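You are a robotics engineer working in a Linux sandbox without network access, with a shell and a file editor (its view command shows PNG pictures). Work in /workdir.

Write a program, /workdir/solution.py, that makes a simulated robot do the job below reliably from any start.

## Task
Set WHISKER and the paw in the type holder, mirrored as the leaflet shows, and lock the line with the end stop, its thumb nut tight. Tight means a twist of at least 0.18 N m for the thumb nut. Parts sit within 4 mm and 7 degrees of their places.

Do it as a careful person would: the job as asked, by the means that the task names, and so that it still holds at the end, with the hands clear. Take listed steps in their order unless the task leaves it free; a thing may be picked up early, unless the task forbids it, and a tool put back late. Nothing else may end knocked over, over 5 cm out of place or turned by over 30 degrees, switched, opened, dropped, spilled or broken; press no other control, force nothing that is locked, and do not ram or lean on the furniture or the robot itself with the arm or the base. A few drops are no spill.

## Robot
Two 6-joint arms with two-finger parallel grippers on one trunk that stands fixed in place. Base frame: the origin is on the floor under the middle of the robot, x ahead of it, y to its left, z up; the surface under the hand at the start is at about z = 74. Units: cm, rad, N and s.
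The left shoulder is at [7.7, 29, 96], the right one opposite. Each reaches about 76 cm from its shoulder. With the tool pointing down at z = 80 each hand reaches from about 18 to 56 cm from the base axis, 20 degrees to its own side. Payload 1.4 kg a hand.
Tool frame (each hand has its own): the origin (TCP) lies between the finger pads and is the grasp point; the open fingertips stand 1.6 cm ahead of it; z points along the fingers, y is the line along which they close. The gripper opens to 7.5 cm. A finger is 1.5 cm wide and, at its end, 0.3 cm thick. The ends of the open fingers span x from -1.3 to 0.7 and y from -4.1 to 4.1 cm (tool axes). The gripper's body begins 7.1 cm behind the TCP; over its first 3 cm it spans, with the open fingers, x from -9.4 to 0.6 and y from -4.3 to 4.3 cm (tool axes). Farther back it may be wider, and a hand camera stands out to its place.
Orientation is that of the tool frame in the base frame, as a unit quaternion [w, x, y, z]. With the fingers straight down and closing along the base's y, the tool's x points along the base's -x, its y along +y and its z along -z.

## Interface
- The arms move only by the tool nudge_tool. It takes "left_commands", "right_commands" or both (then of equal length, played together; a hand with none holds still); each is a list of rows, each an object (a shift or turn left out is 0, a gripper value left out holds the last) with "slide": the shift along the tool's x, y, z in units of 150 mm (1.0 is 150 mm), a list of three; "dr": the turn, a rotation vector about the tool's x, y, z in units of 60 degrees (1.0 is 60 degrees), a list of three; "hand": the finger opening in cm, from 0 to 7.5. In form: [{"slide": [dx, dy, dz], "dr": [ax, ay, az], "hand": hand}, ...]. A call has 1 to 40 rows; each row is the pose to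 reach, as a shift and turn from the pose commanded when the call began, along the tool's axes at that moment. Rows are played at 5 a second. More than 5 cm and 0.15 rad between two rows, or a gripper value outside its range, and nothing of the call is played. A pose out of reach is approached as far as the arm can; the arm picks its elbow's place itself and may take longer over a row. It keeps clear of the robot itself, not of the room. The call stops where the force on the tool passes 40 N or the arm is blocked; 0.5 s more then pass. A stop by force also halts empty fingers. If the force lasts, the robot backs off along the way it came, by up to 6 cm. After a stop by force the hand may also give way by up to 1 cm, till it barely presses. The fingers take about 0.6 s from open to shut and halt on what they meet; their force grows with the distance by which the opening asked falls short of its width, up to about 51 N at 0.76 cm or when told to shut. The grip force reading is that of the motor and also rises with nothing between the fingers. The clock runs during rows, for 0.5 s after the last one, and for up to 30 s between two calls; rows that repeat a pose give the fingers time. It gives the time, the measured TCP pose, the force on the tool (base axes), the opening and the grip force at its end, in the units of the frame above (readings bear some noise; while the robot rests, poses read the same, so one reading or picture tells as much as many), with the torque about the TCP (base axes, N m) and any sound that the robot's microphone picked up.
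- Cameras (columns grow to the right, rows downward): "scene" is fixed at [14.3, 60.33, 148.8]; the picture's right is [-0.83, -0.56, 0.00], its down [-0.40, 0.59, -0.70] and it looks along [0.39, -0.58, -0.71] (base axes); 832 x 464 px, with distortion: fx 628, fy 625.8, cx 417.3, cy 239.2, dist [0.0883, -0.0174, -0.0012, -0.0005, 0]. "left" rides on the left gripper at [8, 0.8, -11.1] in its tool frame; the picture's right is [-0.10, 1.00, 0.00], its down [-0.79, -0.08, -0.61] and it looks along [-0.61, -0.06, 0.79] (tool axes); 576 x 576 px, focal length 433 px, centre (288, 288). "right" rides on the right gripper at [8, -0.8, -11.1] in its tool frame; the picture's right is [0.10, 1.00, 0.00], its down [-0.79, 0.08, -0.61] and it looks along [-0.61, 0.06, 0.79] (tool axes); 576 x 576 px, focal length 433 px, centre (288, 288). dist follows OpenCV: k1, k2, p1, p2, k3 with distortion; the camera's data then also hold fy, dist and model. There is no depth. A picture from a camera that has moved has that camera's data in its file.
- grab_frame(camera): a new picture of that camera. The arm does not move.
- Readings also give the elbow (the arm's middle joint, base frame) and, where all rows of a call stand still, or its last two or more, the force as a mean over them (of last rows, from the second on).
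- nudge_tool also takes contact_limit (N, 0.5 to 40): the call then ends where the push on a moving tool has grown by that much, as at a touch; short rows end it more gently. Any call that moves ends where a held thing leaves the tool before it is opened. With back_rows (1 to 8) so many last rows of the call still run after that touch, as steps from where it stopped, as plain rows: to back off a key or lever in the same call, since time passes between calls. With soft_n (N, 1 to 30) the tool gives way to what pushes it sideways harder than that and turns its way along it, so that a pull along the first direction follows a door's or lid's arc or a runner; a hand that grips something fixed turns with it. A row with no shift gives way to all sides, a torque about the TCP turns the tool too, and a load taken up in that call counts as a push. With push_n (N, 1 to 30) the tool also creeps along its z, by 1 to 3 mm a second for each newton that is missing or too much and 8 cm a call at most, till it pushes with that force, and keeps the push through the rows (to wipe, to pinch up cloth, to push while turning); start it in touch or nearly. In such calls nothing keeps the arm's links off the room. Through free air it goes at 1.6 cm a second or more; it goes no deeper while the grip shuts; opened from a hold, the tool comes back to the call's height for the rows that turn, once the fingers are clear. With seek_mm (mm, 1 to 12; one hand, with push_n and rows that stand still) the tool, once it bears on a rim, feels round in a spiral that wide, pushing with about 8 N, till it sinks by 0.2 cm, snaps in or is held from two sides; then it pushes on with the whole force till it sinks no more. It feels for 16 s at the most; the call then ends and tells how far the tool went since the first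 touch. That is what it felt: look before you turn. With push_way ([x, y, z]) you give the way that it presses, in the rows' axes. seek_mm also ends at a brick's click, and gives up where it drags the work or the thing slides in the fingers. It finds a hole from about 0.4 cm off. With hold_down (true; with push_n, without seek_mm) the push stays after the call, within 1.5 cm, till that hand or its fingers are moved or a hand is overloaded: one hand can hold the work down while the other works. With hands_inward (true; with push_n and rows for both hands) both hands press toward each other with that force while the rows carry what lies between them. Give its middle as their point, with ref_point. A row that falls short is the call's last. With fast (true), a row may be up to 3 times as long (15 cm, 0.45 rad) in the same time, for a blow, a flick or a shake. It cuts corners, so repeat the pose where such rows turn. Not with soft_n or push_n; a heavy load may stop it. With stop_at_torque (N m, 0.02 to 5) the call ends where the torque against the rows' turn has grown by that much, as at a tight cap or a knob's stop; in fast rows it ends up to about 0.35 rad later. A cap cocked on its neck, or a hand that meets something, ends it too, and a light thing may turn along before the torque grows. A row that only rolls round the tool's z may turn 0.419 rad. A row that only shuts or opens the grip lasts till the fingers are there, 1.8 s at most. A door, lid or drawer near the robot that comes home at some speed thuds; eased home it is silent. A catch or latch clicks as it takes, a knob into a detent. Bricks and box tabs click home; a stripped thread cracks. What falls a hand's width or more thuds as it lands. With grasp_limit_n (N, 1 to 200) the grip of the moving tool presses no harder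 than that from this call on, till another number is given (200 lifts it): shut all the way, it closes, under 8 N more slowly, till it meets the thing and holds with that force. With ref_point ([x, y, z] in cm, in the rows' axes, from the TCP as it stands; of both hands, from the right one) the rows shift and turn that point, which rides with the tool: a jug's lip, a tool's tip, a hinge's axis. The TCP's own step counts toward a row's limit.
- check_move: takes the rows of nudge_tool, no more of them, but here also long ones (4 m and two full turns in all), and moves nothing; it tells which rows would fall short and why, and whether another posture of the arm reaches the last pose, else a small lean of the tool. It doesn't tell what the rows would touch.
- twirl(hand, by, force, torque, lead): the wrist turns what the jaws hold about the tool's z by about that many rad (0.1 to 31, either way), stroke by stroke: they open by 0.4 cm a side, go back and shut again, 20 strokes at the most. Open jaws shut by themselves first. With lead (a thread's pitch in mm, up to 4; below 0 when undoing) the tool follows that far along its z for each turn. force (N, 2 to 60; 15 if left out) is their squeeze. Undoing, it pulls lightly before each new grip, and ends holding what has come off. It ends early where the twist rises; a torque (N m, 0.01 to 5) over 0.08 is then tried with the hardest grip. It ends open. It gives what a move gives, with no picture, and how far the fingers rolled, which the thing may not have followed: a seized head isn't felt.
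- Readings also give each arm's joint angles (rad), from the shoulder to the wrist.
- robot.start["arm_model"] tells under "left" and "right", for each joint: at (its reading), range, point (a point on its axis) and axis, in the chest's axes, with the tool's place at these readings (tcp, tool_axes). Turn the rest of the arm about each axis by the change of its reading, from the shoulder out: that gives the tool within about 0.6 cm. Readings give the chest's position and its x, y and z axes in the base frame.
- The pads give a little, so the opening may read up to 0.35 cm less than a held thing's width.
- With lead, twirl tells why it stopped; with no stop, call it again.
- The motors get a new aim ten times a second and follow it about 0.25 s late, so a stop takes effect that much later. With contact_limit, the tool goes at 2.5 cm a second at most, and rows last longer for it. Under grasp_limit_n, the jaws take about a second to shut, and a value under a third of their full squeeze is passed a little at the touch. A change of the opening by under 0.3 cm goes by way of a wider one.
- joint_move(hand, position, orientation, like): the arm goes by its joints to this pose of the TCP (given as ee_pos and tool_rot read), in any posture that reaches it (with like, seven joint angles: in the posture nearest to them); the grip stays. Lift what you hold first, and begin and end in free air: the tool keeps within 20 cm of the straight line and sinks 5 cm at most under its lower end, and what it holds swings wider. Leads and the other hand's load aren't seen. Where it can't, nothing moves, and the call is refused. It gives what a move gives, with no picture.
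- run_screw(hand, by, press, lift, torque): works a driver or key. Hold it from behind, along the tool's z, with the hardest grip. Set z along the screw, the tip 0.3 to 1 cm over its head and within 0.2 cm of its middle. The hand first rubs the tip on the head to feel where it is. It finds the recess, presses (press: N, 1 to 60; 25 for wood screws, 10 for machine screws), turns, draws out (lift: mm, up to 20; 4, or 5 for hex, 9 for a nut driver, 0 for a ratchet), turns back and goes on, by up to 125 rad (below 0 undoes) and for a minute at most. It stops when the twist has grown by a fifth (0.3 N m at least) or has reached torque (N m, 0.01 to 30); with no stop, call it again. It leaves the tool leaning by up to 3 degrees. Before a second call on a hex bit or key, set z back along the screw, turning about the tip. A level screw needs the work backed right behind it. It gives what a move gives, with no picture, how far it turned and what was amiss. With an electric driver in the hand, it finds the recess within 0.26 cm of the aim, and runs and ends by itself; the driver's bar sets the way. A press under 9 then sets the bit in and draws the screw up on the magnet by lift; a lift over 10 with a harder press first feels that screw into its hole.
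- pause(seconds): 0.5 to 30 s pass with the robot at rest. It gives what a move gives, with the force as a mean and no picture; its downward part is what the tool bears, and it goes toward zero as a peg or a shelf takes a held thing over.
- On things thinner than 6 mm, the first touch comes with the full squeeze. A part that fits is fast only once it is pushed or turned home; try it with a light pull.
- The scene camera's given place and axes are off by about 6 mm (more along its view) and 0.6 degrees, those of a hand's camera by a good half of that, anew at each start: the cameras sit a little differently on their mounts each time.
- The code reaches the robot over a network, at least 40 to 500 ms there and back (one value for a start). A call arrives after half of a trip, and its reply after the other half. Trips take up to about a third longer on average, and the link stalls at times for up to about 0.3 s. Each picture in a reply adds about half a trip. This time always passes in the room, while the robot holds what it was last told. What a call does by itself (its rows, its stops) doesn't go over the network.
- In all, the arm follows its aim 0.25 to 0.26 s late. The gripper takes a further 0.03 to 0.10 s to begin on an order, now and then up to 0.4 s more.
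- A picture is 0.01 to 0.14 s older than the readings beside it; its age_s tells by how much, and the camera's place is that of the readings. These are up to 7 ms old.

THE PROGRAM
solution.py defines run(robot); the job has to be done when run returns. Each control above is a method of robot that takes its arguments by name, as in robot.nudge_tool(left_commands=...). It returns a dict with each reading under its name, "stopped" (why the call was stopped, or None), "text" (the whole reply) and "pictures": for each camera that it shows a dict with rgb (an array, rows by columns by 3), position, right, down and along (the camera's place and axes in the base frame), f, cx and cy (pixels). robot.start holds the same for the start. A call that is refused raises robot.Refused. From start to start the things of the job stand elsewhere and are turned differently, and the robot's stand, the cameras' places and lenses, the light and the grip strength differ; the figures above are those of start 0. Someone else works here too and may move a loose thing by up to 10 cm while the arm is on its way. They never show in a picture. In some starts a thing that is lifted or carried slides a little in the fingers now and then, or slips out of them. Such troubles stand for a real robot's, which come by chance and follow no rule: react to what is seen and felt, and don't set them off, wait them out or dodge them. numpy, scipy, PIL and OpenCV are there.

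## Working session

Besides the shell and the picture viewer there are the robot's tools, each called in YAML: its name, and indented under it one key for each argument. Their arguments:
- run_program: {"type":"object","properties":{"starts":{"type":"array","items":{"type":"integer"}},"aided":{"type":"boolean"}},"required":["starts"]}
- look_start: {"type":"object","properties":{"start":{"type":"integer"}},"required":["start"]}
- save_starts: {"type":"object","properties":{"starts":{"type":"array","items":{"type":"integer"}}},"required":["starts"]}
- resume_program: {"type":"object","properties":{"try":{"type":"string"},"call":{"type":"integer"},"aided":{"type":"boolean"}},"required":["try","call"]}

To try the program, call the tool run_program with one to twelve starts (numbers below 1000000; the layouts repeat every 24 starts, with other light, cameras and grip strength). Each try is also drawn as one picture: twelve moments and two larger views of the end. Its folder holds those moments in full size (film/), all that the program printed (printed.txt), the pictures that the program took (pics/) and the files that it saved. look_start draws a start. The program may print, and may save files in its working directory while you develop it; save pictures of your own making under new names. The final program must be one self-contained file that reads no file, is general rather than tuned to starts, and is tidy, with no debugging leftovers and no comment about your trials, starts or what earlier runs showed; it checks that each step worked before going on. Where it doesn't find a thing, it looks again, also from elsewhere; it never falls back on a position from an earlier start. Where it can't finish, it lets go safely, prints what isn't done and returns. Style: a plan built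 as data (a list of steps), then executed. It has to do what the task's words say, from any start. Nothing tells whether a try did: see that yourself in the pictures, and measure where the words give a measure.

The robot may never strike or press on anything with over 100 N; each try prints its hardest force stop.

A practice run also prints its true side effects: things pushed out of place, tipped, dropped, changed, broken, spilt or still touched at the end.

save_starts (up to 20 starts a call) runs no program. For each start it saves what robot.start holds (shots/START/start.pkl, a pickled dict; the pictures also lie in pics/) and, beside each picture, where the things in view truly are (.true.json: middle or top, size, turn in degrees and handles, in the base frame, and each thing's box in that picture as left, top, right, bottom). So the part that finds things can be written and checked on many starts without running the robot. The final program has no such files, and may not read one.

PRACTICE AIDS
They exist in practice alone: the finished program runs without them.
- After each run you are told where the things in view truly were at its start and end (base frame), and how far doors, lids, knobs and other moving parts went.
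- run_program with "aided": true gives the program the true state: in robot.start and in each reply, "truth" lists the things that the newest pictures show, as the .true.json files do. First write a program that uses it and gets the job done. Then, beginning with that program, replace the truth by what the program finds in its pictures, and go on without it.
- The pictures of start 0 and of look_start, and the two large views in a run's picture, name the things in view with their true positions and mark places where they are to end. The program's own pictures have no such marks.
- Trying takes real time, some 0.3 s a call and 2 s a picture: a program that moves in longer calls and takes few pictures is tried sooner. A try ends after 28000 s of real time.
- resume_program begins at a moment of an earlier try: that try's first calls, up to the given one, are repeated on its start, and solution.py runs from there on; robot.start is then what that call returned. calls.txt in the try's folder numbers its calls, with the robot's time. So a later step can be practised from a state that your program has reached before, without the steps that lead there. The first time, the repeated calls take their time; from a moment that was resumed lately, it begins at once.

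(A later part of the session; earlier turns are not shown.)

```bash
cd /workdir && ls && wc -l src/*.py && ls runs | tail -8 && cat exp/drop2.py && cat tools/build.py
```

```text
exp
pics
runs
shots
solution.py
src
start0
tools
view
   171 src/a_base.py
   118 src/b_things.py
   202 src/c_view.py
   288 src/d_arm.py
   273 src/e_find.py
   315 src/f_bench.py
   261 src/g_plan.py
   242 src/h_hold.py
    44 src/i_tow.py
    95 src/j_nut.py
   176 src/k_job.py
    84 src/z_dev.py
  2269 total
036_start50
036_start53
036_start54
036_start56
036_start57
036_start59
037_start48
037_start59

def run(robot):
    import pickle
    job = Job(robot); b = job.bench; data = []; res = []
    job.survey()
    rng = np.random.default_rng(int(abs(robot.start['left_ee_pos'][0]) * 1000) + 1)
    names = globals().get('NAMES') or ['thumb nut', 'end stop', 'I', 'W', 'S', 'paw', 'K']
    def slim(v): return dict(rgb=v.rgb.astype(np.uint8), matrix=v.matrix, pose=v.pose.copy(), free=v.free)
    def truth(part):
        n = part.name if part.glyph is None else f'brass {part.name.lower()} type'
        return [t for _, _, r in _rec.log for t in r.get('truth') or [] if t['name'] == n][-1]
    def topple(part):
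        ways = [g for g in fallen_grasps(b.arms, part, part.pose) if lean_of(g.rests[-1]) > lean_of(part.pose) + 1 and (part.name != 'end stop' or g.width > 3)]
        takes = job.planner.takes(part, ways, part.pose)[:3]; things = [*b.loose(part), (b.landmark, b.holder)]
        opts = [(e + job.planner.effort(g, s @ g.rests[1], things, 1.2) + 0.3 * abs(s[0, 3] - 40), g, a, s @ g.rests[1]) for s in itertools.islice(job.planner.free_spots(part, [b.holder]), 150) for e, g, a in takes]
        if not opts: raise Setback('no topple')
        e, g, part.pose, goal = min(opts, key=lambda o: o[0]); print('topple', part.name, e)
        job.hold = Hold(b, part, g); job.hold.pick(); job.hold.put(goal)
    views_of = b.views_of
    def spy(point):
        views = views_of(point)
        data.append(dict(name=part.name, true=truth(part), spot=point, views=[slim(v) for v in views], holder=b.holder, mat=b.mat)); return views
    def recover(job, part):
        for _ in range(6):
            for other in b.missing: b.search(other)
            print('   truth', truth(part))
            fallen = [p for p in b.missing if p.fallen]
            if not fallen: return
            job.move(fallen[0])
        raise Setback('loop')
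    b.views_of = spy; globals()['SNAP'] = lambda *a: print('@', len(_rec.log) - 1)
    for k, name in enumerate(names):
        part = b.parts[name]
        try:
            if part.glyph is None:
                for _ in range(2): topple(part)
                part.lose(part.pose)
            else:
                takes = job.planner.takes(part, list(grasps(b.arms, part)), part.pose)
                if not takes or takes[0][0] > 8: continue
                _, grasp, part.pose = takes[0]
                hold = job.hold = Hold(b, part, grasp); hold.pick(); arm = hold.arm
                for _ in range(200):
                    if k % 2 == 0: p = carry(b.holder, [rng.uniform(-6, 8), rng.uniform(-2, 2), 0])
                    else: p = next(job.planner.free_spots(part, [b.holder]))[:3, 3]
                    tool = shift(*p) @ shift(z=8.5) @ pointing(arm.bearing(p) + rng.uniform(-1.5, 1.5), 0) @ turn(*rng.uniform(-0.75, 0.75, 2), 0)
                    if p[0] < 62 and arm.solve(tool, 0.15) is not None and b.room(tool, 3, []) > 2 and lean_of(tool @ hold.held.pose) > 0.55: break
                b.travel(arm, tool); arm.grip(OPEN); hold.held = None; robot.pause(seconds=1)
                part.lose(tool)
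        except Setback as e:
            print('EXP', name, e); part.lose(part.pose if part.pose is not None else shift(*part.lost)); job.attempt(('empty %d' % k, Job.empty_hand))
        t0 = truth(part); print('DROPPED', t0)
        ok = job.attempt(('recover ' + name, recover, part)); t = truth(part)
        res.append((name, t0['tilt'], t0['foot_top_z'][0], ok, t['tilt']))
        pickle.dump(data, open('drops.pkl', 'wb'))
        if not ok: break
    print('done', res)
import sys,glob
# usage: build.py final | build.py dev [extra files]
mode=sys.argv[1]; files=sorted(f for f in glob.glob('/workdir/src/[a-y]_*.py'))
if mode!='final': files+=sys.argv[2:]+['/workdir/src/z_dev.py']
s=''.join(l for f in files for l in open(f) if mode!='final' or not l.rstrip().endswith('#D')); compile(s,'solution','exec'); open('/workdir/solution.py','w').write(s); print(len(s.split('\n')),'lines')
```

```bash
cd /workdir && cat src/a_base.py src/b_things.py src/c_view.py
```

```text
"""Set a line of brass type in the type holder and lock it with the end stop and the thumb nut.

Units: cm, rad, N and s. Poses are 4 x 4 matrices. The frame of a thing lies in the middle of its
underside; in the holder and in a type, x points to the closed end and y to the top of the letters.
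"""
import copy
import itertools
from dataclasses import dataclass
from functools import cached_property

import cv2
import numpy as np
from scipy import ndimage
from scipy.spatial import ConvexHull
from scipy.spatial.transform import Rotation

TABLE = 74.0
DEG = np.pi / 180
HANDS = ("left", "right")


# ---------------------------------------------------------------------------------- geometry

def turn(x=0.0, y=0.0, z=0.0):
    """The pose that is turned by this rotation vector."""
    pose = np.eye(4)
    pose[:3, :3] = cv2.Rodrigues(np.array([x, y, z], float))[0]
    return pose


def shift(x=0.0, y=0.0, z=0.0):
    pose = np.eye(4)
    pose[:3, 3] = x, y, z
    return pose


def inverse(pose):
    out = np.eye(4)
    out[:3, :3] = pose[:3, :3].T
    out[:3, 3] = -pose[:3, :3].T @ pose[:3, 3]
    return out


def carry(pose, points):
    return np.asarray(points, float) @ pose[:3, :3].T + pose[:3, 3]


def from_vector(v):
    return shift(*v[:3]) @ turn(*v[3:])


def to_vector(pose):
    return np.r_[pose[:3, 3], Rotation.from_matrix(pose[:3, :3]).as_rotvec()]


def offset(pose, place):
    """The shift and turn from the place to the pose, along the axes in which both are given."""
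    return np.r_[pose[:3, 3] - place[:3, 3], to_vector(pose @ inverse(place))[3:]]


def flat(x, y, yaw, z=TABLE):
    return shift(x, y, z) @ turn(z=yaw)


def pointing(heading, tilt):
    """The fingers point down, tilted toward the heading; the hand's camera looks toward it, too."""
    return turn(z=heading) @ turn(y=np.pi - tilt)


def yaw_of(pose):
    return np.arctan2(pose[1, 0] - pose[0, 1], pose[0, 0] + pose[1, 1])


def lean_of(pose):
    return np.arccos(np.clip(pose[2, 2], -1, 1))


def levelled(pose, z=TABLE):
    return flat(pose[0, 3], pose[1, 3], yaw_of(pose), z)


def settled(pose):
    """The pose with the axis that is nearly plumb, if there is one, made so."""
    k = np.abs(pose[2, :3]).argmax()
    fix = np.cross(pose[:3, k] * np.sign(pose[2, k]), [0, 0, 1])
    return pose if np.linalg.norm(fix) > 0.17 else pose @ turn(*fix @ pose[:3, :3])


def apart(a, b):
    """The level distance between two poses."""
    return np.hypot(*(a[:2, 3] - b[:2, 3]))


def wrap(angle):
    return (angle + np.pi) % (2 * np.pi) - np.pi


def box(xs, ys, zs):
    return np.array(list(itertools.product(xs, ys, zs)), float)


def ring(radius, z, x=0.0, sides=16):
    a = np.linspace(0, 2 * np.pi, sides + 1)
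    return np.c_[x + radius * np.cos(a), radius * np.sin(a), np.full(sides + 1, z)]


CUBE = [turn(*vector).round() for vector in Rotation.create_group("O").as_rotvec()]


class Shape:
    """A union of convex solids and drawn lines, held as points along its edges."""

    def __init__(self, solids, lines=(), spacing=0.12):
        self.planes, self.corners = [], np.vstack([*solids, *lines])
        edges = []
        for points in solids:
            hull = ConvexHull(points)
            self.planes.append(np.unique(hull.equations.round(6), axis=0))
            normals = hull.equations[:, :3]
            for i, (face, others) in enumerate(zip(hull.simplices, hull.neighbors)):
                for k, j in enumerate(others):
                    if j > i and normals[i] @ normals[j] < 0.9999:
                        edges.append((*points[np.delete(face, k)], normals[i], normals[j]))
        up = np.array([0.0, 0.0, 1.0])
        for line in lines:
            edges += [(a, b, up, -up) for a, b in zip(line, line[1:])]
        samples = []
        for a, b, n1, n2 in edges:
            length = np.linalg.norm(b - a)
            count = max(1, round(length / spacing))
            samples += [(a + (b - a) * (k + 0.5) / count, (b - a) / length, n1, n2) for k in range(count)]
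        self.points, self.tangents, self.n1, self.n2 = map(np.array, zip(*samples))
        self.sharp = np.sum(self.n1 * self.n2, 1) < 0.82
        self.middle = (self.corners.min(0) + self.corners.max(0)) / 2

    def joined(self, other, pose):
        """This shape with the bulk of another one that has this pose in it. The edges stay its own."""
        both = copy.copy(self)
        both.planes = self.planes + [planes @ inverse(pose) for planes in other.planes]
        return both

    def along_x(self):
        """This shape with only those edges that run along its x."""
        part, keep = copy.copy(self), np.abs(self.tangents[:, 0]) > 0.999
        for name in ("points", "tangents", "n1", "n2", "sharp"):
            setattr(part, name, getattr(self, name)[keep])
        return part

    def distance(self, points):
        """About how far the nearest of these points is from the shape (all in its own frame)."""
        return min((points @ planes[:, :3].T + planes[:, 3]).max(1).min() for planes in self.planes)

    def hides(self, points, eye):
        """Which of the points this shape hides from the eye (all in its own frame)."""
        hidden = np.zeros(len(points), bool)
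        for planes in self.planes:
            start = points @ planes[:, :3].T + planes[:, 3] + 0.015
            rate = (eye - points) @ planes[:, :3].T
            t = -start / np.where(np.abs(rate) < 1e-9, 1e-9, rate)
            enter = np.where(rate < 0, t, 0).max(1)
            leave = np.where(rate >= 0, t, 1).min(1)
            hidden |= np.maximum(enter, 0) < leave
        return hidden

    def seen_from(self, eye):
        """The indices of the edge points that show as an edge from there."""
        front1 = np.sum(self.n1 * (eye - self.points), 1) > 0
        front2 = np.sum(self.n2 * (eye - self.points), 1) > 0
        index = np.flatnonzero(np.where(self.sharp, front1 | front2, front1 ^ front2))
        return index[~self.hides(self.points[index], eye)]



# ---------------------------------------------------------------------------------- the things

PLATE, RAIL_TOP, CLOSED_END, STUD_X, STUD_TOP = 1.2, 2.2, 8.29, -7.61, 4.0
DEPTH, FACE, RELIEF, BEVEL = 1.8, 2.1, 2.3, 0.014
THREAD, PITCH, BOSS = 0.6, 0.1, 0.75
RAIL = np.array([(x, y, z) for x in (-9.7, 9.7)
                 for y, z in ((0.95, PLATE), (1.72, PLATE), (1.72, RAIL_TOP), (1.1, RAIL_TOP), (0.95, 2.0))])
HOLDER = Shape([np.vstack([box((-9.7, 9.7), (-3.4, 3.4), (0, 1.11)), box((-9.61, 9.61), (-3.31, 3.31), (PLATE,))]),
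                RAIL, RAIL * [1, -1, 1], box((CLOSED_END, 9.7), (-0.95, 0.95), (PLATE, 2.16)),
                np.vstack([ring(r, z, STUD_X, 12) for r, z in ((0.3, PLATE), (0.3, 3.93), (0.23, STUD_TOP))])],
               spacing=0.25)

# Flat strips along the holder, as y and z, and how dark the print on the first one is every 0.05 cm.
STRIPS = ((-2.55, PLATE), (2.55, PLATE), (-1.4, RAIL_TOP), (1.4, RAIL_TOP))
PRINT = np.array(list("0" * 157 + "16951014961144347510234320045433311573024434310364223631473048610000159411244"
                      "4431167312552145433310000068400352134212441145113531367203543331135200" + "0" * 57), float)

# Each type's width and the strokes of its mirrored face; a stroke of one point carries its radius.
H = 0.595
FACES = {
    "W": (2.2, [[(-0.83, H), (-0.42, -H), (0, 0.34), (0.42, -H), (0.83, H)]]),
    "H": (1.7, [[(-0.58, H), (-0.58, -H)], [(0.58, H), (0.58, -H)], [(-0.58, 0), (0.58, 0)]]),
    "I": (1.1, [[(-0.27, H), (0.27, H)], [(-0.27, -H), (0.27, -H)], [(0, H), (0, -H)]]),
    "S": (1.4, [[(-0.43, 0.39), (-0.23, H), (0.23, H), (0.43, 0.39), (0.43, 0.21), (0.23, 0.03),
                 (-0.23, -0.03), (-0.43, -0.21), (-0.43, -0.39), (-0.23, -H), (0.23, -H), (0.43, -0.39)]]),
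    "K": (1.6, [[(0.53, H), (0.53, -H)], [(0.53, -0.15), (-0.49, H)], [(0.16, 0.11), (-0.53, -H)]]),
    "E": (1.3, [[(-0.38, H), (0.38, H), (0.38, -H), (-0.38, -H)], [(0.38, 0), (-0.23, 0)]]),
    "R": (1.5, [[(0.48, -H), (0.48, H), (-0.21, H), (-0.43, 0.43), (-0.43, 0.17), (-0.21, 0), (0.48, 0)],
                [(0, 0), (-0.48, -H)]]),
    "paw": (2.0, [(0, -0.32, 0.46), (0.255, 0.56, 0.23), (-0.255, 0.56, 0.23), (0.675, 0.17, 0.23),
                  (-0.675, 0.17, 0.23)]),
}


@dataclass(eq=False)
class Part:
    """A loose part. size is that of its body, place its pose in the holder, alike the number of turns about z
    in which it looks the same (0: any) and hole its hole's x and radius. pose is where it was last seen."""
    name: str
    size: np.ndarray
    shape: Shape
    place: np.ndarray
    alike: int = 1
    glyph: np.ndarray = None
    hole: tuple = None
    pose: np.ndarray = None
    lost: np.ndarray = None

    @property
    def fallen(self):
        return self.pose is not None and lean_of(self.pose) > 0.1

    def floor(self, pose):
        """The height of its lowest point in this pose."""
        return (self.shape.corners @ pose[2, :3]).min() + pose[2, 3]

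    def resting(self, rotation):
        """Its pose when it is turned like this and rests over the origin."""
        pose = rotation @ shift(*-self.shape.middle)
        return shift(z=-self.floor(pose)) @ pose

    def lose(self, pose):
        """It is no longer where it was thought to be."""
        self.pose, self.lost = None, np.r_[pose[:2, 3], TABLE]

    @cached_property
    def sides(self):
        """Its flat sides, each as its normal, points on it and how bright these are, from 0 to 1."""
        sides = []
        for axis, sign in itertools.product(range(3) if self.alike else [2], (1, -1)):
            spans = [[sign * half] if k == axis else np.arange(0.15 - half, half - 0.14, 0.1)
                     for k, half in enumerate(self.size / 2)]
            points = box(*spans) + [0, 0, self.size[2] / 2]
            points = points if self.alike else points[np.hypot(*points[:, :2].T) < 1.2]
            bright = np.ones(len(points))
            if axis == 2 and self.hole is not None:
                bright = 1.0 * (np.hypot(points[:, 0] - self.hole[0], points[:, 1]) > self.hole[1])
            elif axis == 2 and sign == 1:
                points[:, 2] = RELIEF - 0.05
                bright = self.glyph[tuple(np.rint(200 + 100 * points[:, 1::-1].T).astype(int))]
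            sides.append((sign * np.eye(3)[axis], points, bright))
        return sides


def glyph_picture(strokes):
    """The face's relief on a grid of 0.01 cm whose middle is at 200, 200."""
    picture = np.zeros((401, 401), np.uint8)
    for stroke in strokes:
        if isinstance(stroke, tuple):
            x, y, radius = (round(100 * v) for v in stroke)
            cv2.circle(picture, (200 + x, 200 + y), radius, 1, -1)
        else:
            cv2.polylines(picture, [np.rint(200 + 100 * np.array(stroke)).astype(np.int32)], False, 1, 28)
    return picture


def make_parts():
    parts, end = {}, CLOSED_END
    for name, (width, strokes) in FACES.items():
        glyph = glyph_picture(strokes)
        lines = []
        for contour in cv2.findContours(glyph, cv2.RETR_LIST, cv2.CHAIN_APPROX_NONE)[0]:
            line = (cv2.approxPolyDP(contour, 1.5, True)[:, 0] - 200) / 100
            lines.append(np.c_[np.vstack([line, line[0]]), np.full(len(line) + 1, RELIEF)])
        shape = Shape([box((-1, 1), (-1, 1), (0, 1)) * [width / 2 - BEVEL, DEPTH / 2 - BEVEL, FACE]], lines)
        parts[name] = Part(name, np.array([width, DEPTH, FACE]), shape, shift(end - width / 2, 0, PLATE),
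                           2 if name in "HIS" else 1, cv2.GaussianBlur(np.float32(glyph), (0, 0), 6))
        end -= width
    stop = Shape([box((-2.1, 2.1), (-DEPTH / 2, DEPTH / 2), (0, 1.4))], [ring(0.42, z, -0.8) for z in (0, 1.4)])
    parts["end stop"] = Part("end stop", np.array([4.2, DEPTH, 1.4]), stop, shift(STUD_X + 0.8, 0, PLATE),
                             hole=(-0.8, 0.42))
    nut = Shape([np.vstack([ring(1.345, z, sides=32) for z in (0.4, 1.6)]), np.vstack([ring(BOSS, z) for z in (0, 0.4)])],
                [ring(0.33, z) for z in (0, 1.6)])
    parts["thumb nut"] = Part("thumb nut", np.array([2.6, 2.6, 1.6]), nut, shift(STUD_X, 0, PLATE + 1.4), 0,
                              hole=(0.0, 0.33))
    return parts

# ---------------------------------------------------------------------------------- pictures

@dataclass
class Fit:
    """Where a thing was found, the share of its edges that is in view and of those that the picture bears
    out, the covariance of what the picture alone tells (shift and turn about the shape's middle) and, of
    the holder, how well its ends and its label show."""
    pose: np.ndarray
    support: float = 0.0
    shown: float = 0.0
    cov: np.ndarray = None
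    marks: float = 0.0

    @property
    def merit(self):
        return self.support + 0.04 * self.marks

    @property
    def sure(self):
        return self.support > 0.45 and self.marks > 2.5 - 2 * self.support and self.merit > 0.58 and self.shown > 0.15

    def follow(self, new, shape, drift):
        """Weigh this against a newer fit, the thing having drifted by about so much in between."""
        middle = shift(*shape.middle)
        change = to_vector(inverse(self.pose @ middle) @ new.pose @ middle)
        prior = self.cov + np.diag(drift) ** 2
        weight = np.linalg.inv(prior + new.cov)
        if change @ weight @ change > 25:
            return new
        gain = prior @ weight
        pose = self.pose @ middle @ from_vector(gain @ change) @ inverse(middle)
        return Fit(pose, new.support, new.shown, prior - gain @ prior, new.marks)


class View:
    """An undistorted picture, the pose of its camera and the mask of what the own hand hides."""

    def __init__(self, picture, pose=None):
        rgb = picture["rgb"]
        self.matrix = np.array([[picture["f"], 0, picture["cx"] - 0.5],
                                [0, picture.get("fy", picture["f"]), picture["cy"] - 0.5], [0, 0, 1]])
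        if picture.get("dist") is not None:
            rgb = cv2.undistort(rgb, self.matrix, np.asarray(picture["dist"], float))
        self.rgb = rgb.astype(np.float32)
        self.tone = cv2.GaussianBlur(np.log(self.rgb + 20), (0, 0), 0.6)
        self.pose = self.given_pose(picture) if pose is None else pose
        self.free = np.ones(rgb.shape[:2], np.uint8)

    @staticmethod
    def given_pose(picture):
        pose = shift(*picture["position"])
        u, _, v = np.linalg.svd(np.c_[picture["right"], picture["down"], picture["along"]])
        pose[:3, :3] = u @ v
        return pose

    def pixels(self, points):
        p = carry(inverse(self.pose), points) @ self.matrix.T
        return p[..., :2] / np.maximum(p[..., 2:], 1e-3)

    def cover(self, points, margin=3):
        """Mask the convex solid with these corners."""
        outline = [cv2.convexHull(np.round(self.pixels(points)).astype(np.int32))]
        cv2.fillPoly(self.free, outline, 0)
        cv2.polylines(self.free, outline, True, 0, 2 * margin)

    @staticmethod
    def sample(image, pixels, mode=cv2.INTER_LINEAR):
        pixels = pixels.astype(np.float32)
        out = cv2.remap(image, pixels.reshape(len(pixels), -1, 2), None, mode)
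        return out.reshape(pixels.shape[:-1] + image.shape[2:])

    def shows(self, pixels):
        return self.sample(self.free, pixels, cv2.INTER_NEAREST) > 0

    def plan(self, pose, xs, ys):
        """The colours on a grid in the x-y plane of the pose, and where they are valid."""
        x, y = np.meshgrid(xs, ys)
        pixels = self.pixels(carry(pose, np.dstack([x, y, np.zeros_like(x)])))
        return self.sample(self.rgb, pixels), self.shows(pixels)

    def edges(self, shape, pose, index):
        """Where these edge points are in the picture, and which way their edges run there."""
        points = carry(pose, shape.points[index])
        pixels = self.pixels(points)
        along = self.pixels(points + 0.01 * shape.tangents[index] @ pose[:3, :3].T) - pixels
        return pixels, along / (np.linalg.norm(along, axis=1, keepdims=True) + 1e-9)

    @cached_property
    def edge_maps(self):
        """For eight directions: how clearly an edge runs that way near each pixel."""
        gx, gy = (cv2.Sobel(self.tone, -1, *d, scale=1 / 8) for d in ((1, 0), (0, 1)))
        contrast = np.array([np.linalg.norm(gy * np.cos(a) - gx * np.sin(a), axis=2)
                             for a in np.arange(8, dtype=np.float32) * np.pi / 8])
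        strength = (contrast - np.roll(contrast, 4, axis=0)) / (contrast + 0.08) * self.free
        return np.pad(ndimage.gaussian_filter(strength, (0, 1.2, 1.2))[:, 1:-1, 1:-1], ((0, 0), (1, 1), (1, 1)))

    def slide(self, shape, pose, slides):
        """Shift the shape by each of the slides; gives how well its edges show at best, and its pose there."""
        index = shape.seen_from(carry(inverse(pose), self.pose[:3, 3]))[::2]
        along = self.edges(shape, pose, index)[1]
        at = np.rint(self.pixels(carry(pose, shape.points[index]) + slides[:, None])).astype(int)
        at = np.clip(at, 0, np.array(self.free.shape[::-1]) - 1)
        ways = np.rint(np.arctan2(along[:, 1], along[:, 0]) * 8 / np.pi).astype(int) % 8
        scores = self.edge_maps[ways, at[..., 1], at[..., 0]].mean(1)
        return scores.max(), shift(*slides[scores.argmax()]) @ pose

    def scan(self, shape, poses, slides):
        """The best that sliding gives from any of these poses."""
        return max((self.slide(shape, pose, slides) for pose in poses), key=lambda result: result[0])[1]

    def edge_profiles(self, shape, pose, reach, others):
        """For the visible edge points: the picture's contrast at half pixels across each edge, and how
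        far the point goes across it with a small shift and turn of the shape about its middle."""
        index = shape.seen_from(carry(inverse(pose), self.pose[:3, 3]))
        possible = len(index)
        points = carry(pose, shape.points[index])
        clear = self.shows(self.pixels(points)) if possible else np.zeros(0, bool)
        for other, place in others:
            back = inverse(place)
            clear &= ~other.hides(carry(back, points), carry(back, self.pose[:3, 3]))
        index, points = index[clear], points[clear]
        if len(index) < 12:
            return None
        pixels, along = self.edges(shape, pose, index)
        across = along[:, ::-1] * [1, -1]
        slope = np.stack([np.sum((self.pixels(points + 0.01 * axis) - pixels) * across, 1) * 100
                          for axis in pose[:3, :3].T], 1)
        jacobian = np.c_[slope, np.cross(shape.points[index] - shape.middle, slope)]
        steps = np.arange(-2 * reach - 1, 2 * reach + 2) / 2
        line = pixels[:, None] + steps[:, None] * across[:, None]
        tone = sum(self.sample(self.tone, line + k * along[:, None]) for k in (-1.0, 0.0, 1.0)) / 3
        contrast = np.linalg.norm(tone[:, 2:] - tone[:, :-2], axis=2)
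        valid = self.shows(line)
        contrast[~(valid[:, 2:] & valid[:, :-2])] = 0
        return contrast, jacobian, len(index) / possible

    def fit(self, shape, pose, spread, others=(), reach=8):
        """Lay the shape's edges on those of the picture. spread: how unsure the first guess is, as
        shifts along and turns about the shape's axes."""
        spread = np.asarray(spread, float)
        start = pose

        def moved(vector):
            return start @ shift(*shape.middle) @ from_vector(vector) @ shift(*-shape.middle)

        vector = np.zeros(6)
        if reach > 2:
            found = self.edge_profiles(shape, pose, reach, others)
            if found is None:
                return Fit(pose)
            vector = self.search(*found[:2], spread, reach)
        for _ in range(3):
            found = self.edge_profiles(shape, moved(vector), 3, others)
            if found is None:
                return Fit(pose)
            contrast, jacobian, shown = found
            peaks, weights = self.peaks(contrast)
            change, rows = np.zeros(6), np.arange(len(peaks))
            for scale in (1.2, 0.9, 0.7, 0.6):
                misses = peaks - (jacobian @ change)[:, None]
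                likely = weights / (1 + (misses / scale) ** 2) ** 2
                best = likely.argmax(1)
                weighted = jacobian.T * likely[rows, best]
                change = np.linalg.solve(weighted @ jacobian + np.diag(spread ** -2),
                                         weighted @ peaks[rows, best] - vector / spread ** 2)
            vector = vector + change
        hits = (np.abs(misses[rows, best]) < 0.9) * weights[rows, best]
        cov = np.linalg.inv(weighted @ jacobian / 6 + np.diag([0.1] * 3 + [10.0] * 3))
        return Fit(moved(vector), float(hits.mean()), shown, cov)

    @staticmethod
    def search(contrast, jacobian, spread, reach):
        """Narrowing random searches for the small move that puts the most contrast under the edges."""
        rng = np.random.default_rng(0)
        keep = rng.permutation(len(contrast))[:250]
        contrast, jacobian = contrast[keep], jacobian[keep]
        strength = contrast / (contrast + 0.08)
        strength -= ndimage.gaussian_filter1d(strength, 8, axis=1, mode="nearest")
        tables = [np.pad(ndimage.gaussian_filter1d(strength, blur, axis=1), ((0, 0), (1, 1)))
                  for blur in (3.0, 2.5, 2.0, 1.5, 1.0, 0.7)]
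        rows, results = np.arange(len(keep)), []
        for _ in range(1 + reach // 7):
            mean, cov = np.zeros(6), np.diag(spread ** 2)
            for table in tables:
                tries = rng.multivariate_normal(mean, cov, 1000)
                columns = np.clip(np.rint(2 * (tries @ jacobian.T + reach)).astype(int) + 1, 0, table.shape[1] - 1)
                score = table[rows, columns].mean(1) - 0.001 * np.sum((tries / spread) ** 2, 1)
                best = tries[np.argsort(-score)[:30]]
                mean, cov = best[:8].mean(0), 1.3 * np.cov(best.T) + np.diag((0.02 * spread) ** 2)
            results.append((score.max(), mean))
        return max(results, key=lambda result: result[0])[1]

    @staticmethod
    def peaks(contrast):
        """The offsets in pixels and the weights of the contrast's maxima; elsewhere the weight is 0."""
        a, b, c = contrast[:, :-2], contrast[:, 1:-1], contrast[:, 2:]
        top = (b > a) & (b >= c) & (a > 0) & (c > 0)
        fine = np.where(top, 0.5 * (a - c) / np.minimum(a - 2 * b + c, -1e-9), 0)
        offsets = (np.arange(b.shape[1]) - (b.shape[1] - 1) / 2 + fine) / 2
        return offsets, top * b ** 2 / (b ** 2 + 0.04 ** 2)
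```

```bash
cd /workdir && cat src/d_arm.py src/z_dev.py
```

```text
# ---------------------------------------------------------------------------------- the arms

SHOULDER = np.array([6.0, 30.0, 96.0])
LINKS = np.array([26.4, 25.225, 7.4])
SHOULDER_OFFSET, ELBOW_BEND = 2.0, -1.811
WRIST_TO_TCP = np.array([4.4, 0.0, 16.63])
LOWEST = np.array([-2.58, -1.535, 0.45, -1.535, 0.035, -2.059])
HIGHEST = np.array([3.01, 2.059, 3.054, 1.535, 3.106, 2.059])
DROOP = np.array([0.0, -0.005, -0.003, 0.0, 0.0, 0.0])
STIFFNESS = np.array([80.0, 80.0, 80.0, 10.0, 10.0, 7.3])
MIRROR = np.diag([1.0, -1.0, 1.0, 1.0])
OPEN, TIP = 7.5, 1.55

# One finger in the tool's axes, with its pad at y = 0: the outline that the camera sees, and its bulk.
FINGER_LINE = np.array([(-3.83, 0, -3.0), (-1.49, 0, 0.54), (-0.48, 0, TIP), (0.6, 0, TIP), (0.6, 0.26, TIP),
                        (0.62, 0.73, -1.17), (0.65, 1.88, -4.0)])
FINGER_BULK = [np.vstack([FINGER_LINE[1:6], (-0.48, 0.26, TIP), (-2.62, 0, -1.17), (-2.62, 0.73, -1.17)]),
               np.vstack([box((-2.62, 0.62), (0, 0.73), (-1.17,)), box((-5.8, 0.7), (0, 2.8), (-6.0,))])]
FINGER_POINTS = Shape(FINGER_BULK, spacing=0.4).points
BODY_POINTS = np.vstack([Shape([box((-9.4, 0.6), (-4.5, 4.5), (-12, -7))], spacing=2).points,
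                         *[ring(np.sqrt(2.4 ** 2 - z ** 2), z - 12, 8.7, 8) for z in (-2.3, -1.3, 0, 1.3, 2.3)]])


def both_fingers(points, opening):
    return [(points + [0, opening / 2, 0]) * [1, side, 1] for side in (1, -1)]


def link_angles(q):
    return np.cumsum(q[1:4]) + [-np.pi / 2, ELBOW_BEND, -np.pi / 2]


def tremble(q):
    """How far the commands have to swing from row to row to just keep each joint from sticking."""
    return np.array([0.017, 0.009 + 0.001 * LINKS @ np.cos(link_angles(q)), -0.028, 0.025, 0.028, 0.027])


def forward(hand, q):
    """The tool's pose at these six joint angles."""
    a = link_angles(q)
    wrist = shift(SHOULDER_OFFSET + LINKS @ np.cos(a), 0, -LINKS @ np.sin(a))
    pose = (shift(*SHOULDER) @ turn(z=-q[0]) @ wrist @ turn(y=a[2] - np.pi / 2) @ turn(x=q[4] - np.pi / 2)
            @ pointing(q[5], 0) @ shift(*WRIST_TO_TCP))
    return pose if hand == "left" else MIRROR @ pose @ MIRROR


def backward(hand, pose):
    """The joint angles for this pose of the tool, or None if it is too far."""
    if hand == "right":
        pose = MIRROR @ pose @ MIRROR
    wrist = carry(pose, -WRIST_TO_TCP) - SHOULDER
    q0 = -np.arctan2(wrist[1], wrist[0])
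    r = (turn(z=q0) @ pose)[:3, :3] * [-1, 1, -1]
    pitch, roll, spin = np.arctan2(r[0, 2], r[2, 2]), -np.arcsin(r[1, 2]), np.arctan2(r[1, 0], r[1, 1])
    u = np.hypot(*wrist[:2]) - SHOULDER_OFFSET + LINKS[2] * np.sin(pitch)
    v = -wrist[2] - LINKS[2] * np.cos(pitch)
    cosine = (u * u + v * v - LINKS[0] ** 2 - LINKS[1] ** 2) / (2 * LINKS[0] * LINKS[1])
    if abs(cosine) > 1:
        return None
    bend = np.arccos(cosine)
    q1 = np.arctan2(v, u) - np.arctan2(LINKS[1] * np.sin(bend), LINKS[0] + LINKS[1] * cosine) + np.pi / 2
    q2 = bend - ELBOW_BEND - np.pi / 2
    return np.array([q0, q1, q2, pitch + np.pi - q1 - q2, roll + np.pi / 2, spin])


def read_pose(reading, hand):
    w, x, y, z = reading[hand + "_tool_rot"]
    return shift(*reading[hand + "_ee_pos"]) @ turn(*Rotation.from_quat([x, y, z, w]).as_rotvec())


class Setback(Exception):
    """A step didn't work as meant; it may be tried again."""


class Calibration:
    """A Kalman filter over how each arm is off its readings (joint offsets, sag and the seat of the
    tool) and where the holder lies, which serves as the landmark."""
    ARM_DOUBT = np.r_[np.array([1, 2.5, 2, 2, 1.5, 2]) * DEG, np.full(3, DEG), np.full(3, 0.2), np.full(3, 0.5 * DEG)]

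    def __init__(self):
        self.state = np.zeros(33)
        self.cov = np.diag(np.r_[self.ARM_DOUBT, self.ARM_DOUBT, 10, 10, 1] ** 2)
        for hand in HANDS:
            q = backward("left", shift(40, 18, 84) @ pointing(0, 0))
            self.update(lambda state: (self.tool(hand, q, state) - forward(hand, q))[:3, 3], 0.6 ** 2 * np.eye(3))

    def tool(self, hand, q, state=None):
        """Where the tool truly is at these readings."""
        flaws = (self.state if state is None else state)[15 * HANDS.index(hand):][:15]
        load = np.cumsum((np.cos(link_angles(q)) * [0.8, 0.55, 0.12])[::-1])[::-1]
        return forward(hand, q + flaws[:6] + np.r_[0, load * flaws[6:9], 0, 0]) @ from_vector(flaws[9:])

    @property
    def holder(self):
        return flat(*self.state[30:])

    def loosen_holder(self, cm, rad, pose=None):
        self.cov[30:, 30:] += np.diag([cm, cm, rad]) ** 2
        if pose is not None:
            self.state[30:] = *pose[:2, 3], yaw_of(pose)

    def update(self, residual, noise):
        """Move the state so that this function of it comes near zero, unless that is too unlikely."""
        state = self.state
        for _ in range(2):
            now = residual(state)
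            slope = np.array([residual(state + 1e-4 * step) - now for step in np.eye(len(state))]).T / 1e-4
            surprise = now + slope @ (self.state - state)
            weight = np.linalg.inv(slope @ self.cov @ slope.T + noise)
            gain = self.cov @ slope.T @ weight
            state = self.state - gain @ surprise
        if surprise @ weight @ surprise > 28:
            return False
        self.state, self.cov = state, self.cov - gain @ slope @ self.cov
        return True

    def see_holder(self, view, fit):
        """Learn from a sight of the holder. If it doesn't agree with the last, the holder was moved."""
        seen = inverse(view.pose) @ fit.pose @ shift(*HOLDER.middle)

        def residual(state):
            middle = flat(*state[30:]) @ shift(*HOLDER.middle)
            return to_vector(inverse(middle) @ self.tool(view.arm.hand, view.joints, state) @ view.arm.eye @ seen)

        far = 0.009 * np.linalg.norm(seen[:3, 3])
        noise = fit.cov + np.diag([far] * 3 + [0.5 * DEG] * 3) ** 2
        if self.update(residual, noise):
            return True
        before = self.state.copy(), self.cov.copy()
        self.loosen_holder(10, 1, fit.pose)
        if self.update(residual, noise):
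            return True
        self.state, self.cov = before
        return False


class Arm:
    """One arm with its hand and camera. Poses are true ones, as far as the calibration knows."""

    def __init__(self, robot, hand, calibration):
        self.robot, self.hand, self.calibration = robot, hand, calibration
        self.side = 1 if hand == "left" else -1
        self.shoulder = SHOULDER * [1, self.side, 1]
        self.take(robot.start)
        self.aim = self.joints
        self.droop = DROOP
        self.mount = inverse(read_pose(robot.start, hand)) @ View.given_pose(robot.start["pictures"][hand])
        self.eye = self.mount

    def take(self, reading):
        self.reading = reading
        self.joints = backward(self.hand, read_pose(reading, self.hand))
        self.opening = reading[self.hand + "_grip_width"]

    @property
    def pose(self):
        return self.calibration.tool(self.hand, self.joints)

    def bearing(self, point):
        return np.arctan2(*(point - self.shoulder)[1::-1])

    def solve(self, pose, margin=0.08):
        """The readings at which the tool has this pose, or None if the arm can't take it."""
        nominal = pose
        for _ in range(3):
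            q = backward(self.hand, nominal)
            if q is None:
                return None
            nominal = nominal @ inverse(self.calibration.tool(self.hand, q)) @ pose
        return q if np.all((q > LOWEST + margin) & (q < HIGHEST - margin)) else None

    def play(self, path, opening=None, fast=False, **options):
        """Command these joint angles one after the other. False if the arm was stopped."""
        rows = []
        for q in path:
            last = rows[-1] if rows else self.aim
            step = to_vector(inverse(forward(self.hand, last)) @ forward(self.hand, q))
            count = int(max(np.linalg.norm(step[:3]) / 4.5, np.linalg.norm(step[3:]) / 0.135) / (1 + 2 * fast)) + 1
            rows += list(np.linspace(last, q, count + 1)[1:])
        for first in range(0, len(rows), 40):
            back, commands = inverse(forward(self.hand, self.aim)), []
            for q in rows[first:first + 40]:
                step = to_vector(back @ forward(self.hand, q))
                commands.append({"slide": list(step[:3] / 15), "dr": list(step[3:] / (60 * DEG))})
                if opening is not None:
                    commands[-1]["hand"] = float(np.clip(opening, 0, OPEN))
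            self.take(self.robot.nudge_tool(**{self.hand + "_commands": commands}, fast=fast, **options))
            self.aim = q
            if self.reading["stopped"]:
                self.aim = self.joints
                return False
            if "out of reach" in self.reading["text"]:
                self.aim = self.joints
                raise Setback(f"the {self.hand} arm fell short of a pose")
        return True

    def line(self, q):
        """Steps at an easy pace from the last command to these readings."""
        reach = np.linalg.norm((forward(self.hand, q) - forward(self.hand, self.aim))[:3, 3])
        count = int(max(reach / 2.5, np.abs(q - self.aim).max() / 0.1)) + 1
        return np.linspace(self.aim, q + self.droop, count + 1)[1:]

    def move(self, pose, opening=None):
        """A short plain move. Friction leaves the tool up to a centimetre behind."""
        return self.play(self.line(self.reach(pose)), opening)

    def ease(self, pose, opening=None, pace=0.4, free=True):
        """A short exact move. pace: cm a row. In free air the arm's droop is learnt, too."""
        q = self.reach(pose)
        count = int(np.linalg.norm((pose - self.pose)[:3, 3]) / pace) + 1
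        if not self.glide(np.linspace(self.aim - self.droop, q, count + 1)[1:], opening, 1.6 if free else 1.35):
            raise Setback(f"the {self.hand} arm was stopped")
        if free:
            self.droop = np.clip(self.droop + 0.2 * (q - self.joints), DROOP - 0.01, DROOP + 0.01)

    def above(self, height):
        """The pose so much higher; where that is out of reach, as little nearer to the robot as it takes."""
        poses = [shift(-back, 0, height) @ self.pose for back in (0, 0.25, 0.5, 1, 2, 4)]
        return next((pose for pose in poses if self.solve(pose, 0.02) is not None), self.pose)

    def glide(self, path, opening=None, vigour=1.35):
        """Follow these readings with trembling commands: the joints don't stick, and the arm gives way
        like a spring of about 3 N a cm. False if the arm was stopped."""
        strength = vigour * np.r_[np.ones(len(path) + 5), 0.8, 0.55, 0]
        path = np.vstack([path, np.tile(path[-1], (8, 1))])
        swing = strength * (-1) ** np.arange(len(path))[::-1]
        return self.play([q + self.droop + k * tremble(q) for q, k in zip(path, swing)], opening, fast=True)

    def pressing(self, q, force):
        """The command under which the tool, held at these readings, presses down with this force."""
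        levers = [(forward(self.hand, q + 1e-4 * step) - forward(self.hand, q))[2, 3] / 1e-2 for step in np.eye(6)]
        return q - force * np.array(levers) / STIFFNESS

    def relax(self):
        """Stop pressing and twisting."""
        self.play([self.joints + self.droop] * 2)

    def anchor(self):
        """In free air: make the robot's commanded pose the present one, whatever it was."""
        here, hand = self.reading, self.hand
        try:
            self.take(self.robot.joint_move(hand=hand, position=here[hand + "_ee_pos"], orientation=here[hand + "_tool_rot"],
                                            like=here[hand + "_joint angles"]))
        except self.robot.Refused:
            return
        self.aim = backward(hand, read_pose(self.reading if self.reading["stopped"] else here, hand))

    def reach(self, pose):
        q = self.solve(pose, 0.02)
        if q is None:
            raise Setback(f"the {self.hand} arm can't reach a pose")
        return q

    def grip(self, opening, force=200):
        return self.play([self.aim], opening, grasp_limit_n=force)

    def loosen(self, by):
        """Open the fingers by so much. If they meet something, they draw back so as not to wedge in it."""
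        before = self.opening
        self.grip(before + by)
        if self.opening < min(before + by, OPEN) - 0.35:
            self.grip((before + self.opening) / 2)

    def look(self):
        picture = self.robot.grab_frame(camera=self.hand)["pictures"][self.hand]
        view = View(picture)
        view.arm, view.joints = self, backward(self.hand, view.pose @ inverse(self.mount))
        view.pose = self.eye
        for bulk in FINGER_BULK:
            for finger in both_fingers(bulk, self.opening):
                view.cover(finger, 14 if self.eye is self.mount else 3)
        view.cover(box((-9.4, 0.7), (-8, 8), (-9, -6.1)), 8)
        self.aim_view(view)
        return view

    def aim_view(self, view):
        view.pose = self.calibration.tool(self.hand, view.joints) @ self.eye

    def find_fingers(self, views):
        """Learn how the camera sits from where the open fingers show in its pictures."""
        fingers, offsets = Shape([], both_fingers(FINGER_LINE, self.opening)), []
        for view in views:
            bare = copy.copy(view)
            bare.pose, bare.free = self.mount, np.ones_like(view.free)
            fit = bare.fit(fingers, np.eye(4), [0.3, 0.3, 0.3, 1e-4, 1e-4, 1e-4], reach=26)
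            offsets.append(bare.fit(fingers, fit.pose, [0.1, 0.1, 0.2, 1e-4, 1e-4, 1e-4], reach=4).pose[:3, 3])
        self.eye = shift(*-np.median(offsets, axis=0)) @ self.mount


import pickle as _pickle, traceback as _tb
class _Rec:
    def __init__(s, robot):
        s._r = robot; s.start = robot.start; s.Refused = robot.Refused; s.log = [('start', {}, s._slim(robot.start))]
    @staticmethod
    def _slim(r):
        r = dict(r)
        if 'pictures' in r: r['pictures'] = {c: {k: v for k, v in p.items() if k != 'rgb'} for c, p in r['pictures'].items()}
        return r
    def __getattr__(s, name):
        def f(**kw):
            try: r = getattr(s._r, name)(**kw)
            except s.Refused as e:
                s.log.append((name, kw, {'refused': str(e)})); raise
            s.log.append((name, kw, s._slim(r)))
            if r.get('stopped') or 'out of reach' in r.get('text', ''):
                print('   !!', len(s.log) - 1, r.get('stopped'), [x for x in r['text'].split('\n') if not x.startswith(('left_', 'right_', 'chest', 't:'))])
            return r
        return f
def TRUE(part, off):
    try: log = _rec.log
    except NameError: return ''
    T = {}
    for _, _, r in log[-3:]:
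        for t in r.get('truth') or []: T[t['name']] = t
    n = part.name if part.glyph is None else f'brass {part.name.lower()} type'
    if n not in T or 'type holder' not in T: return ''
    h, t = T['type holder'], T[n]
    p = carry(inverse(flat(*h['centre'][:2], h['yaw'] * DEG) @ part.place), t['centre']) - [0, 0, (RELIEF if part.glyph is not None else part.size[2]) / 2]
    return f'| err {off[:3] - p}'
class _P(_pickle.Pickler):
    def persistent_id(s, o):
        if o is _rec: return 'robot'
        if o is HOLDER: return 'HOLDER'
        if isinstance(o, type) and globals().get(o.__name__) is o: return o.__name__
        if isinstance(o, dict) and 'rgb' in o: return 'none'
class _U(_pickle.Unpickler):
    def persistent_load(s, k): return _rec if k == 'robot' else None if k == 'none' else globals()[k]
_snaps = {}
def SNAP(job, label=''):
    import io
    try: n = len(_rec.log) - 1 + (RESUME[1] if RESUME else 0)
    except NameError: return
    b = io.BytesIO(); _P(b).dump(job); _snaps[n] = b.getvalue(); print('@%d' % n, label, 't=%.0f' % max(l[2].get('t', 0) for l in _rec.log[-5:]))
def LOAD():
    import io
    return _U(io.BytesIO(_pickle.load(open('/workdir/runs/%s/snaps.pkl' % RESUME[0], 'rb'))[RESUME[1]])).load()
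def TRUTH(*names):
    T = {}
    for _, _, r in _rec.log[-3:]:
        for t in r.get('truth') or []: T[t['name']] = t
    return {n: (T[n]['centre'], T[n].get('yaw')) for n in names if n in T}
RESUME = globals().get('RESUME')
if RESUME: Job.__init__ = lambda self, robot: self.__dict__.update(LOAD().__dict__)
import builtins as _b, time as _time
_short = []
def print(*a):
    with open('out.txt', 'a') as f: _b.print(*a, file=f)
    if str(a[0]).startswith(('done', 'leaving')) or str(a[0]).startswith('not done') and not any(s.startswith('not done') for s in _short): _short.append(' '.join(map(str, a)))
class _Bug(BaseException): pass
def TROUBLE(t):
    print('SETBACK'); _short.append('%d %s' % (len(_rec.log) - 1 + (RESUME[1] if RESUME else 0), t))
    if not isinstance(t, Setback): raise _Bug()
_fits = {}
_fit0, _look0 = View.fit, Arm.look
def _look(s):
    v = _look0(s); v.call = len(_rec.log) - 1; return v
def _fit(s, shape, pose, *a, **k):
    f = _fit0(s, shape, pose, *a, **k); C = inverse(s.pose)
    name = _names.get(len(shape.points), 'holder' if len(shape.planes) > 4 else '?')
    if hasattr(s, 'call'): _fits[s.call, name] = dict(call=s.call, name=name, cam=s.pose.copy(), guess=C @ pose, seen=C @ f.pose, support=f.support, shown=f.shown, cov=f.cov, eye=s.arm.eye, opening=s.arm.opening, hand=s.arm.hand)
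    return f
_names = {len(p.shape.points): n for n, p in make_parts().items()}
View.fit, Arm.look = _fit, _look
_run = run
def run(robot):
    global _rec
    _rec = _Rec(robot)
    np.set_printoptions(precision=2, suppress=True, linewidth=200)
    try: _run(_rec)
    except (Exception, _Bug): print(_tb.format_exc()); _short.append(_tb.format_exc()[-1200:])
    finally: _b.print('; '.join(_short)); _pickle.dump(list(_fits.values()), open('fits.pkl', 'wb')); _pickle.dump(_rec.log, open('log.pkl', 'wb')); _pickle.dump(_snaps, open('snaps.pkl', 'wb'))
```

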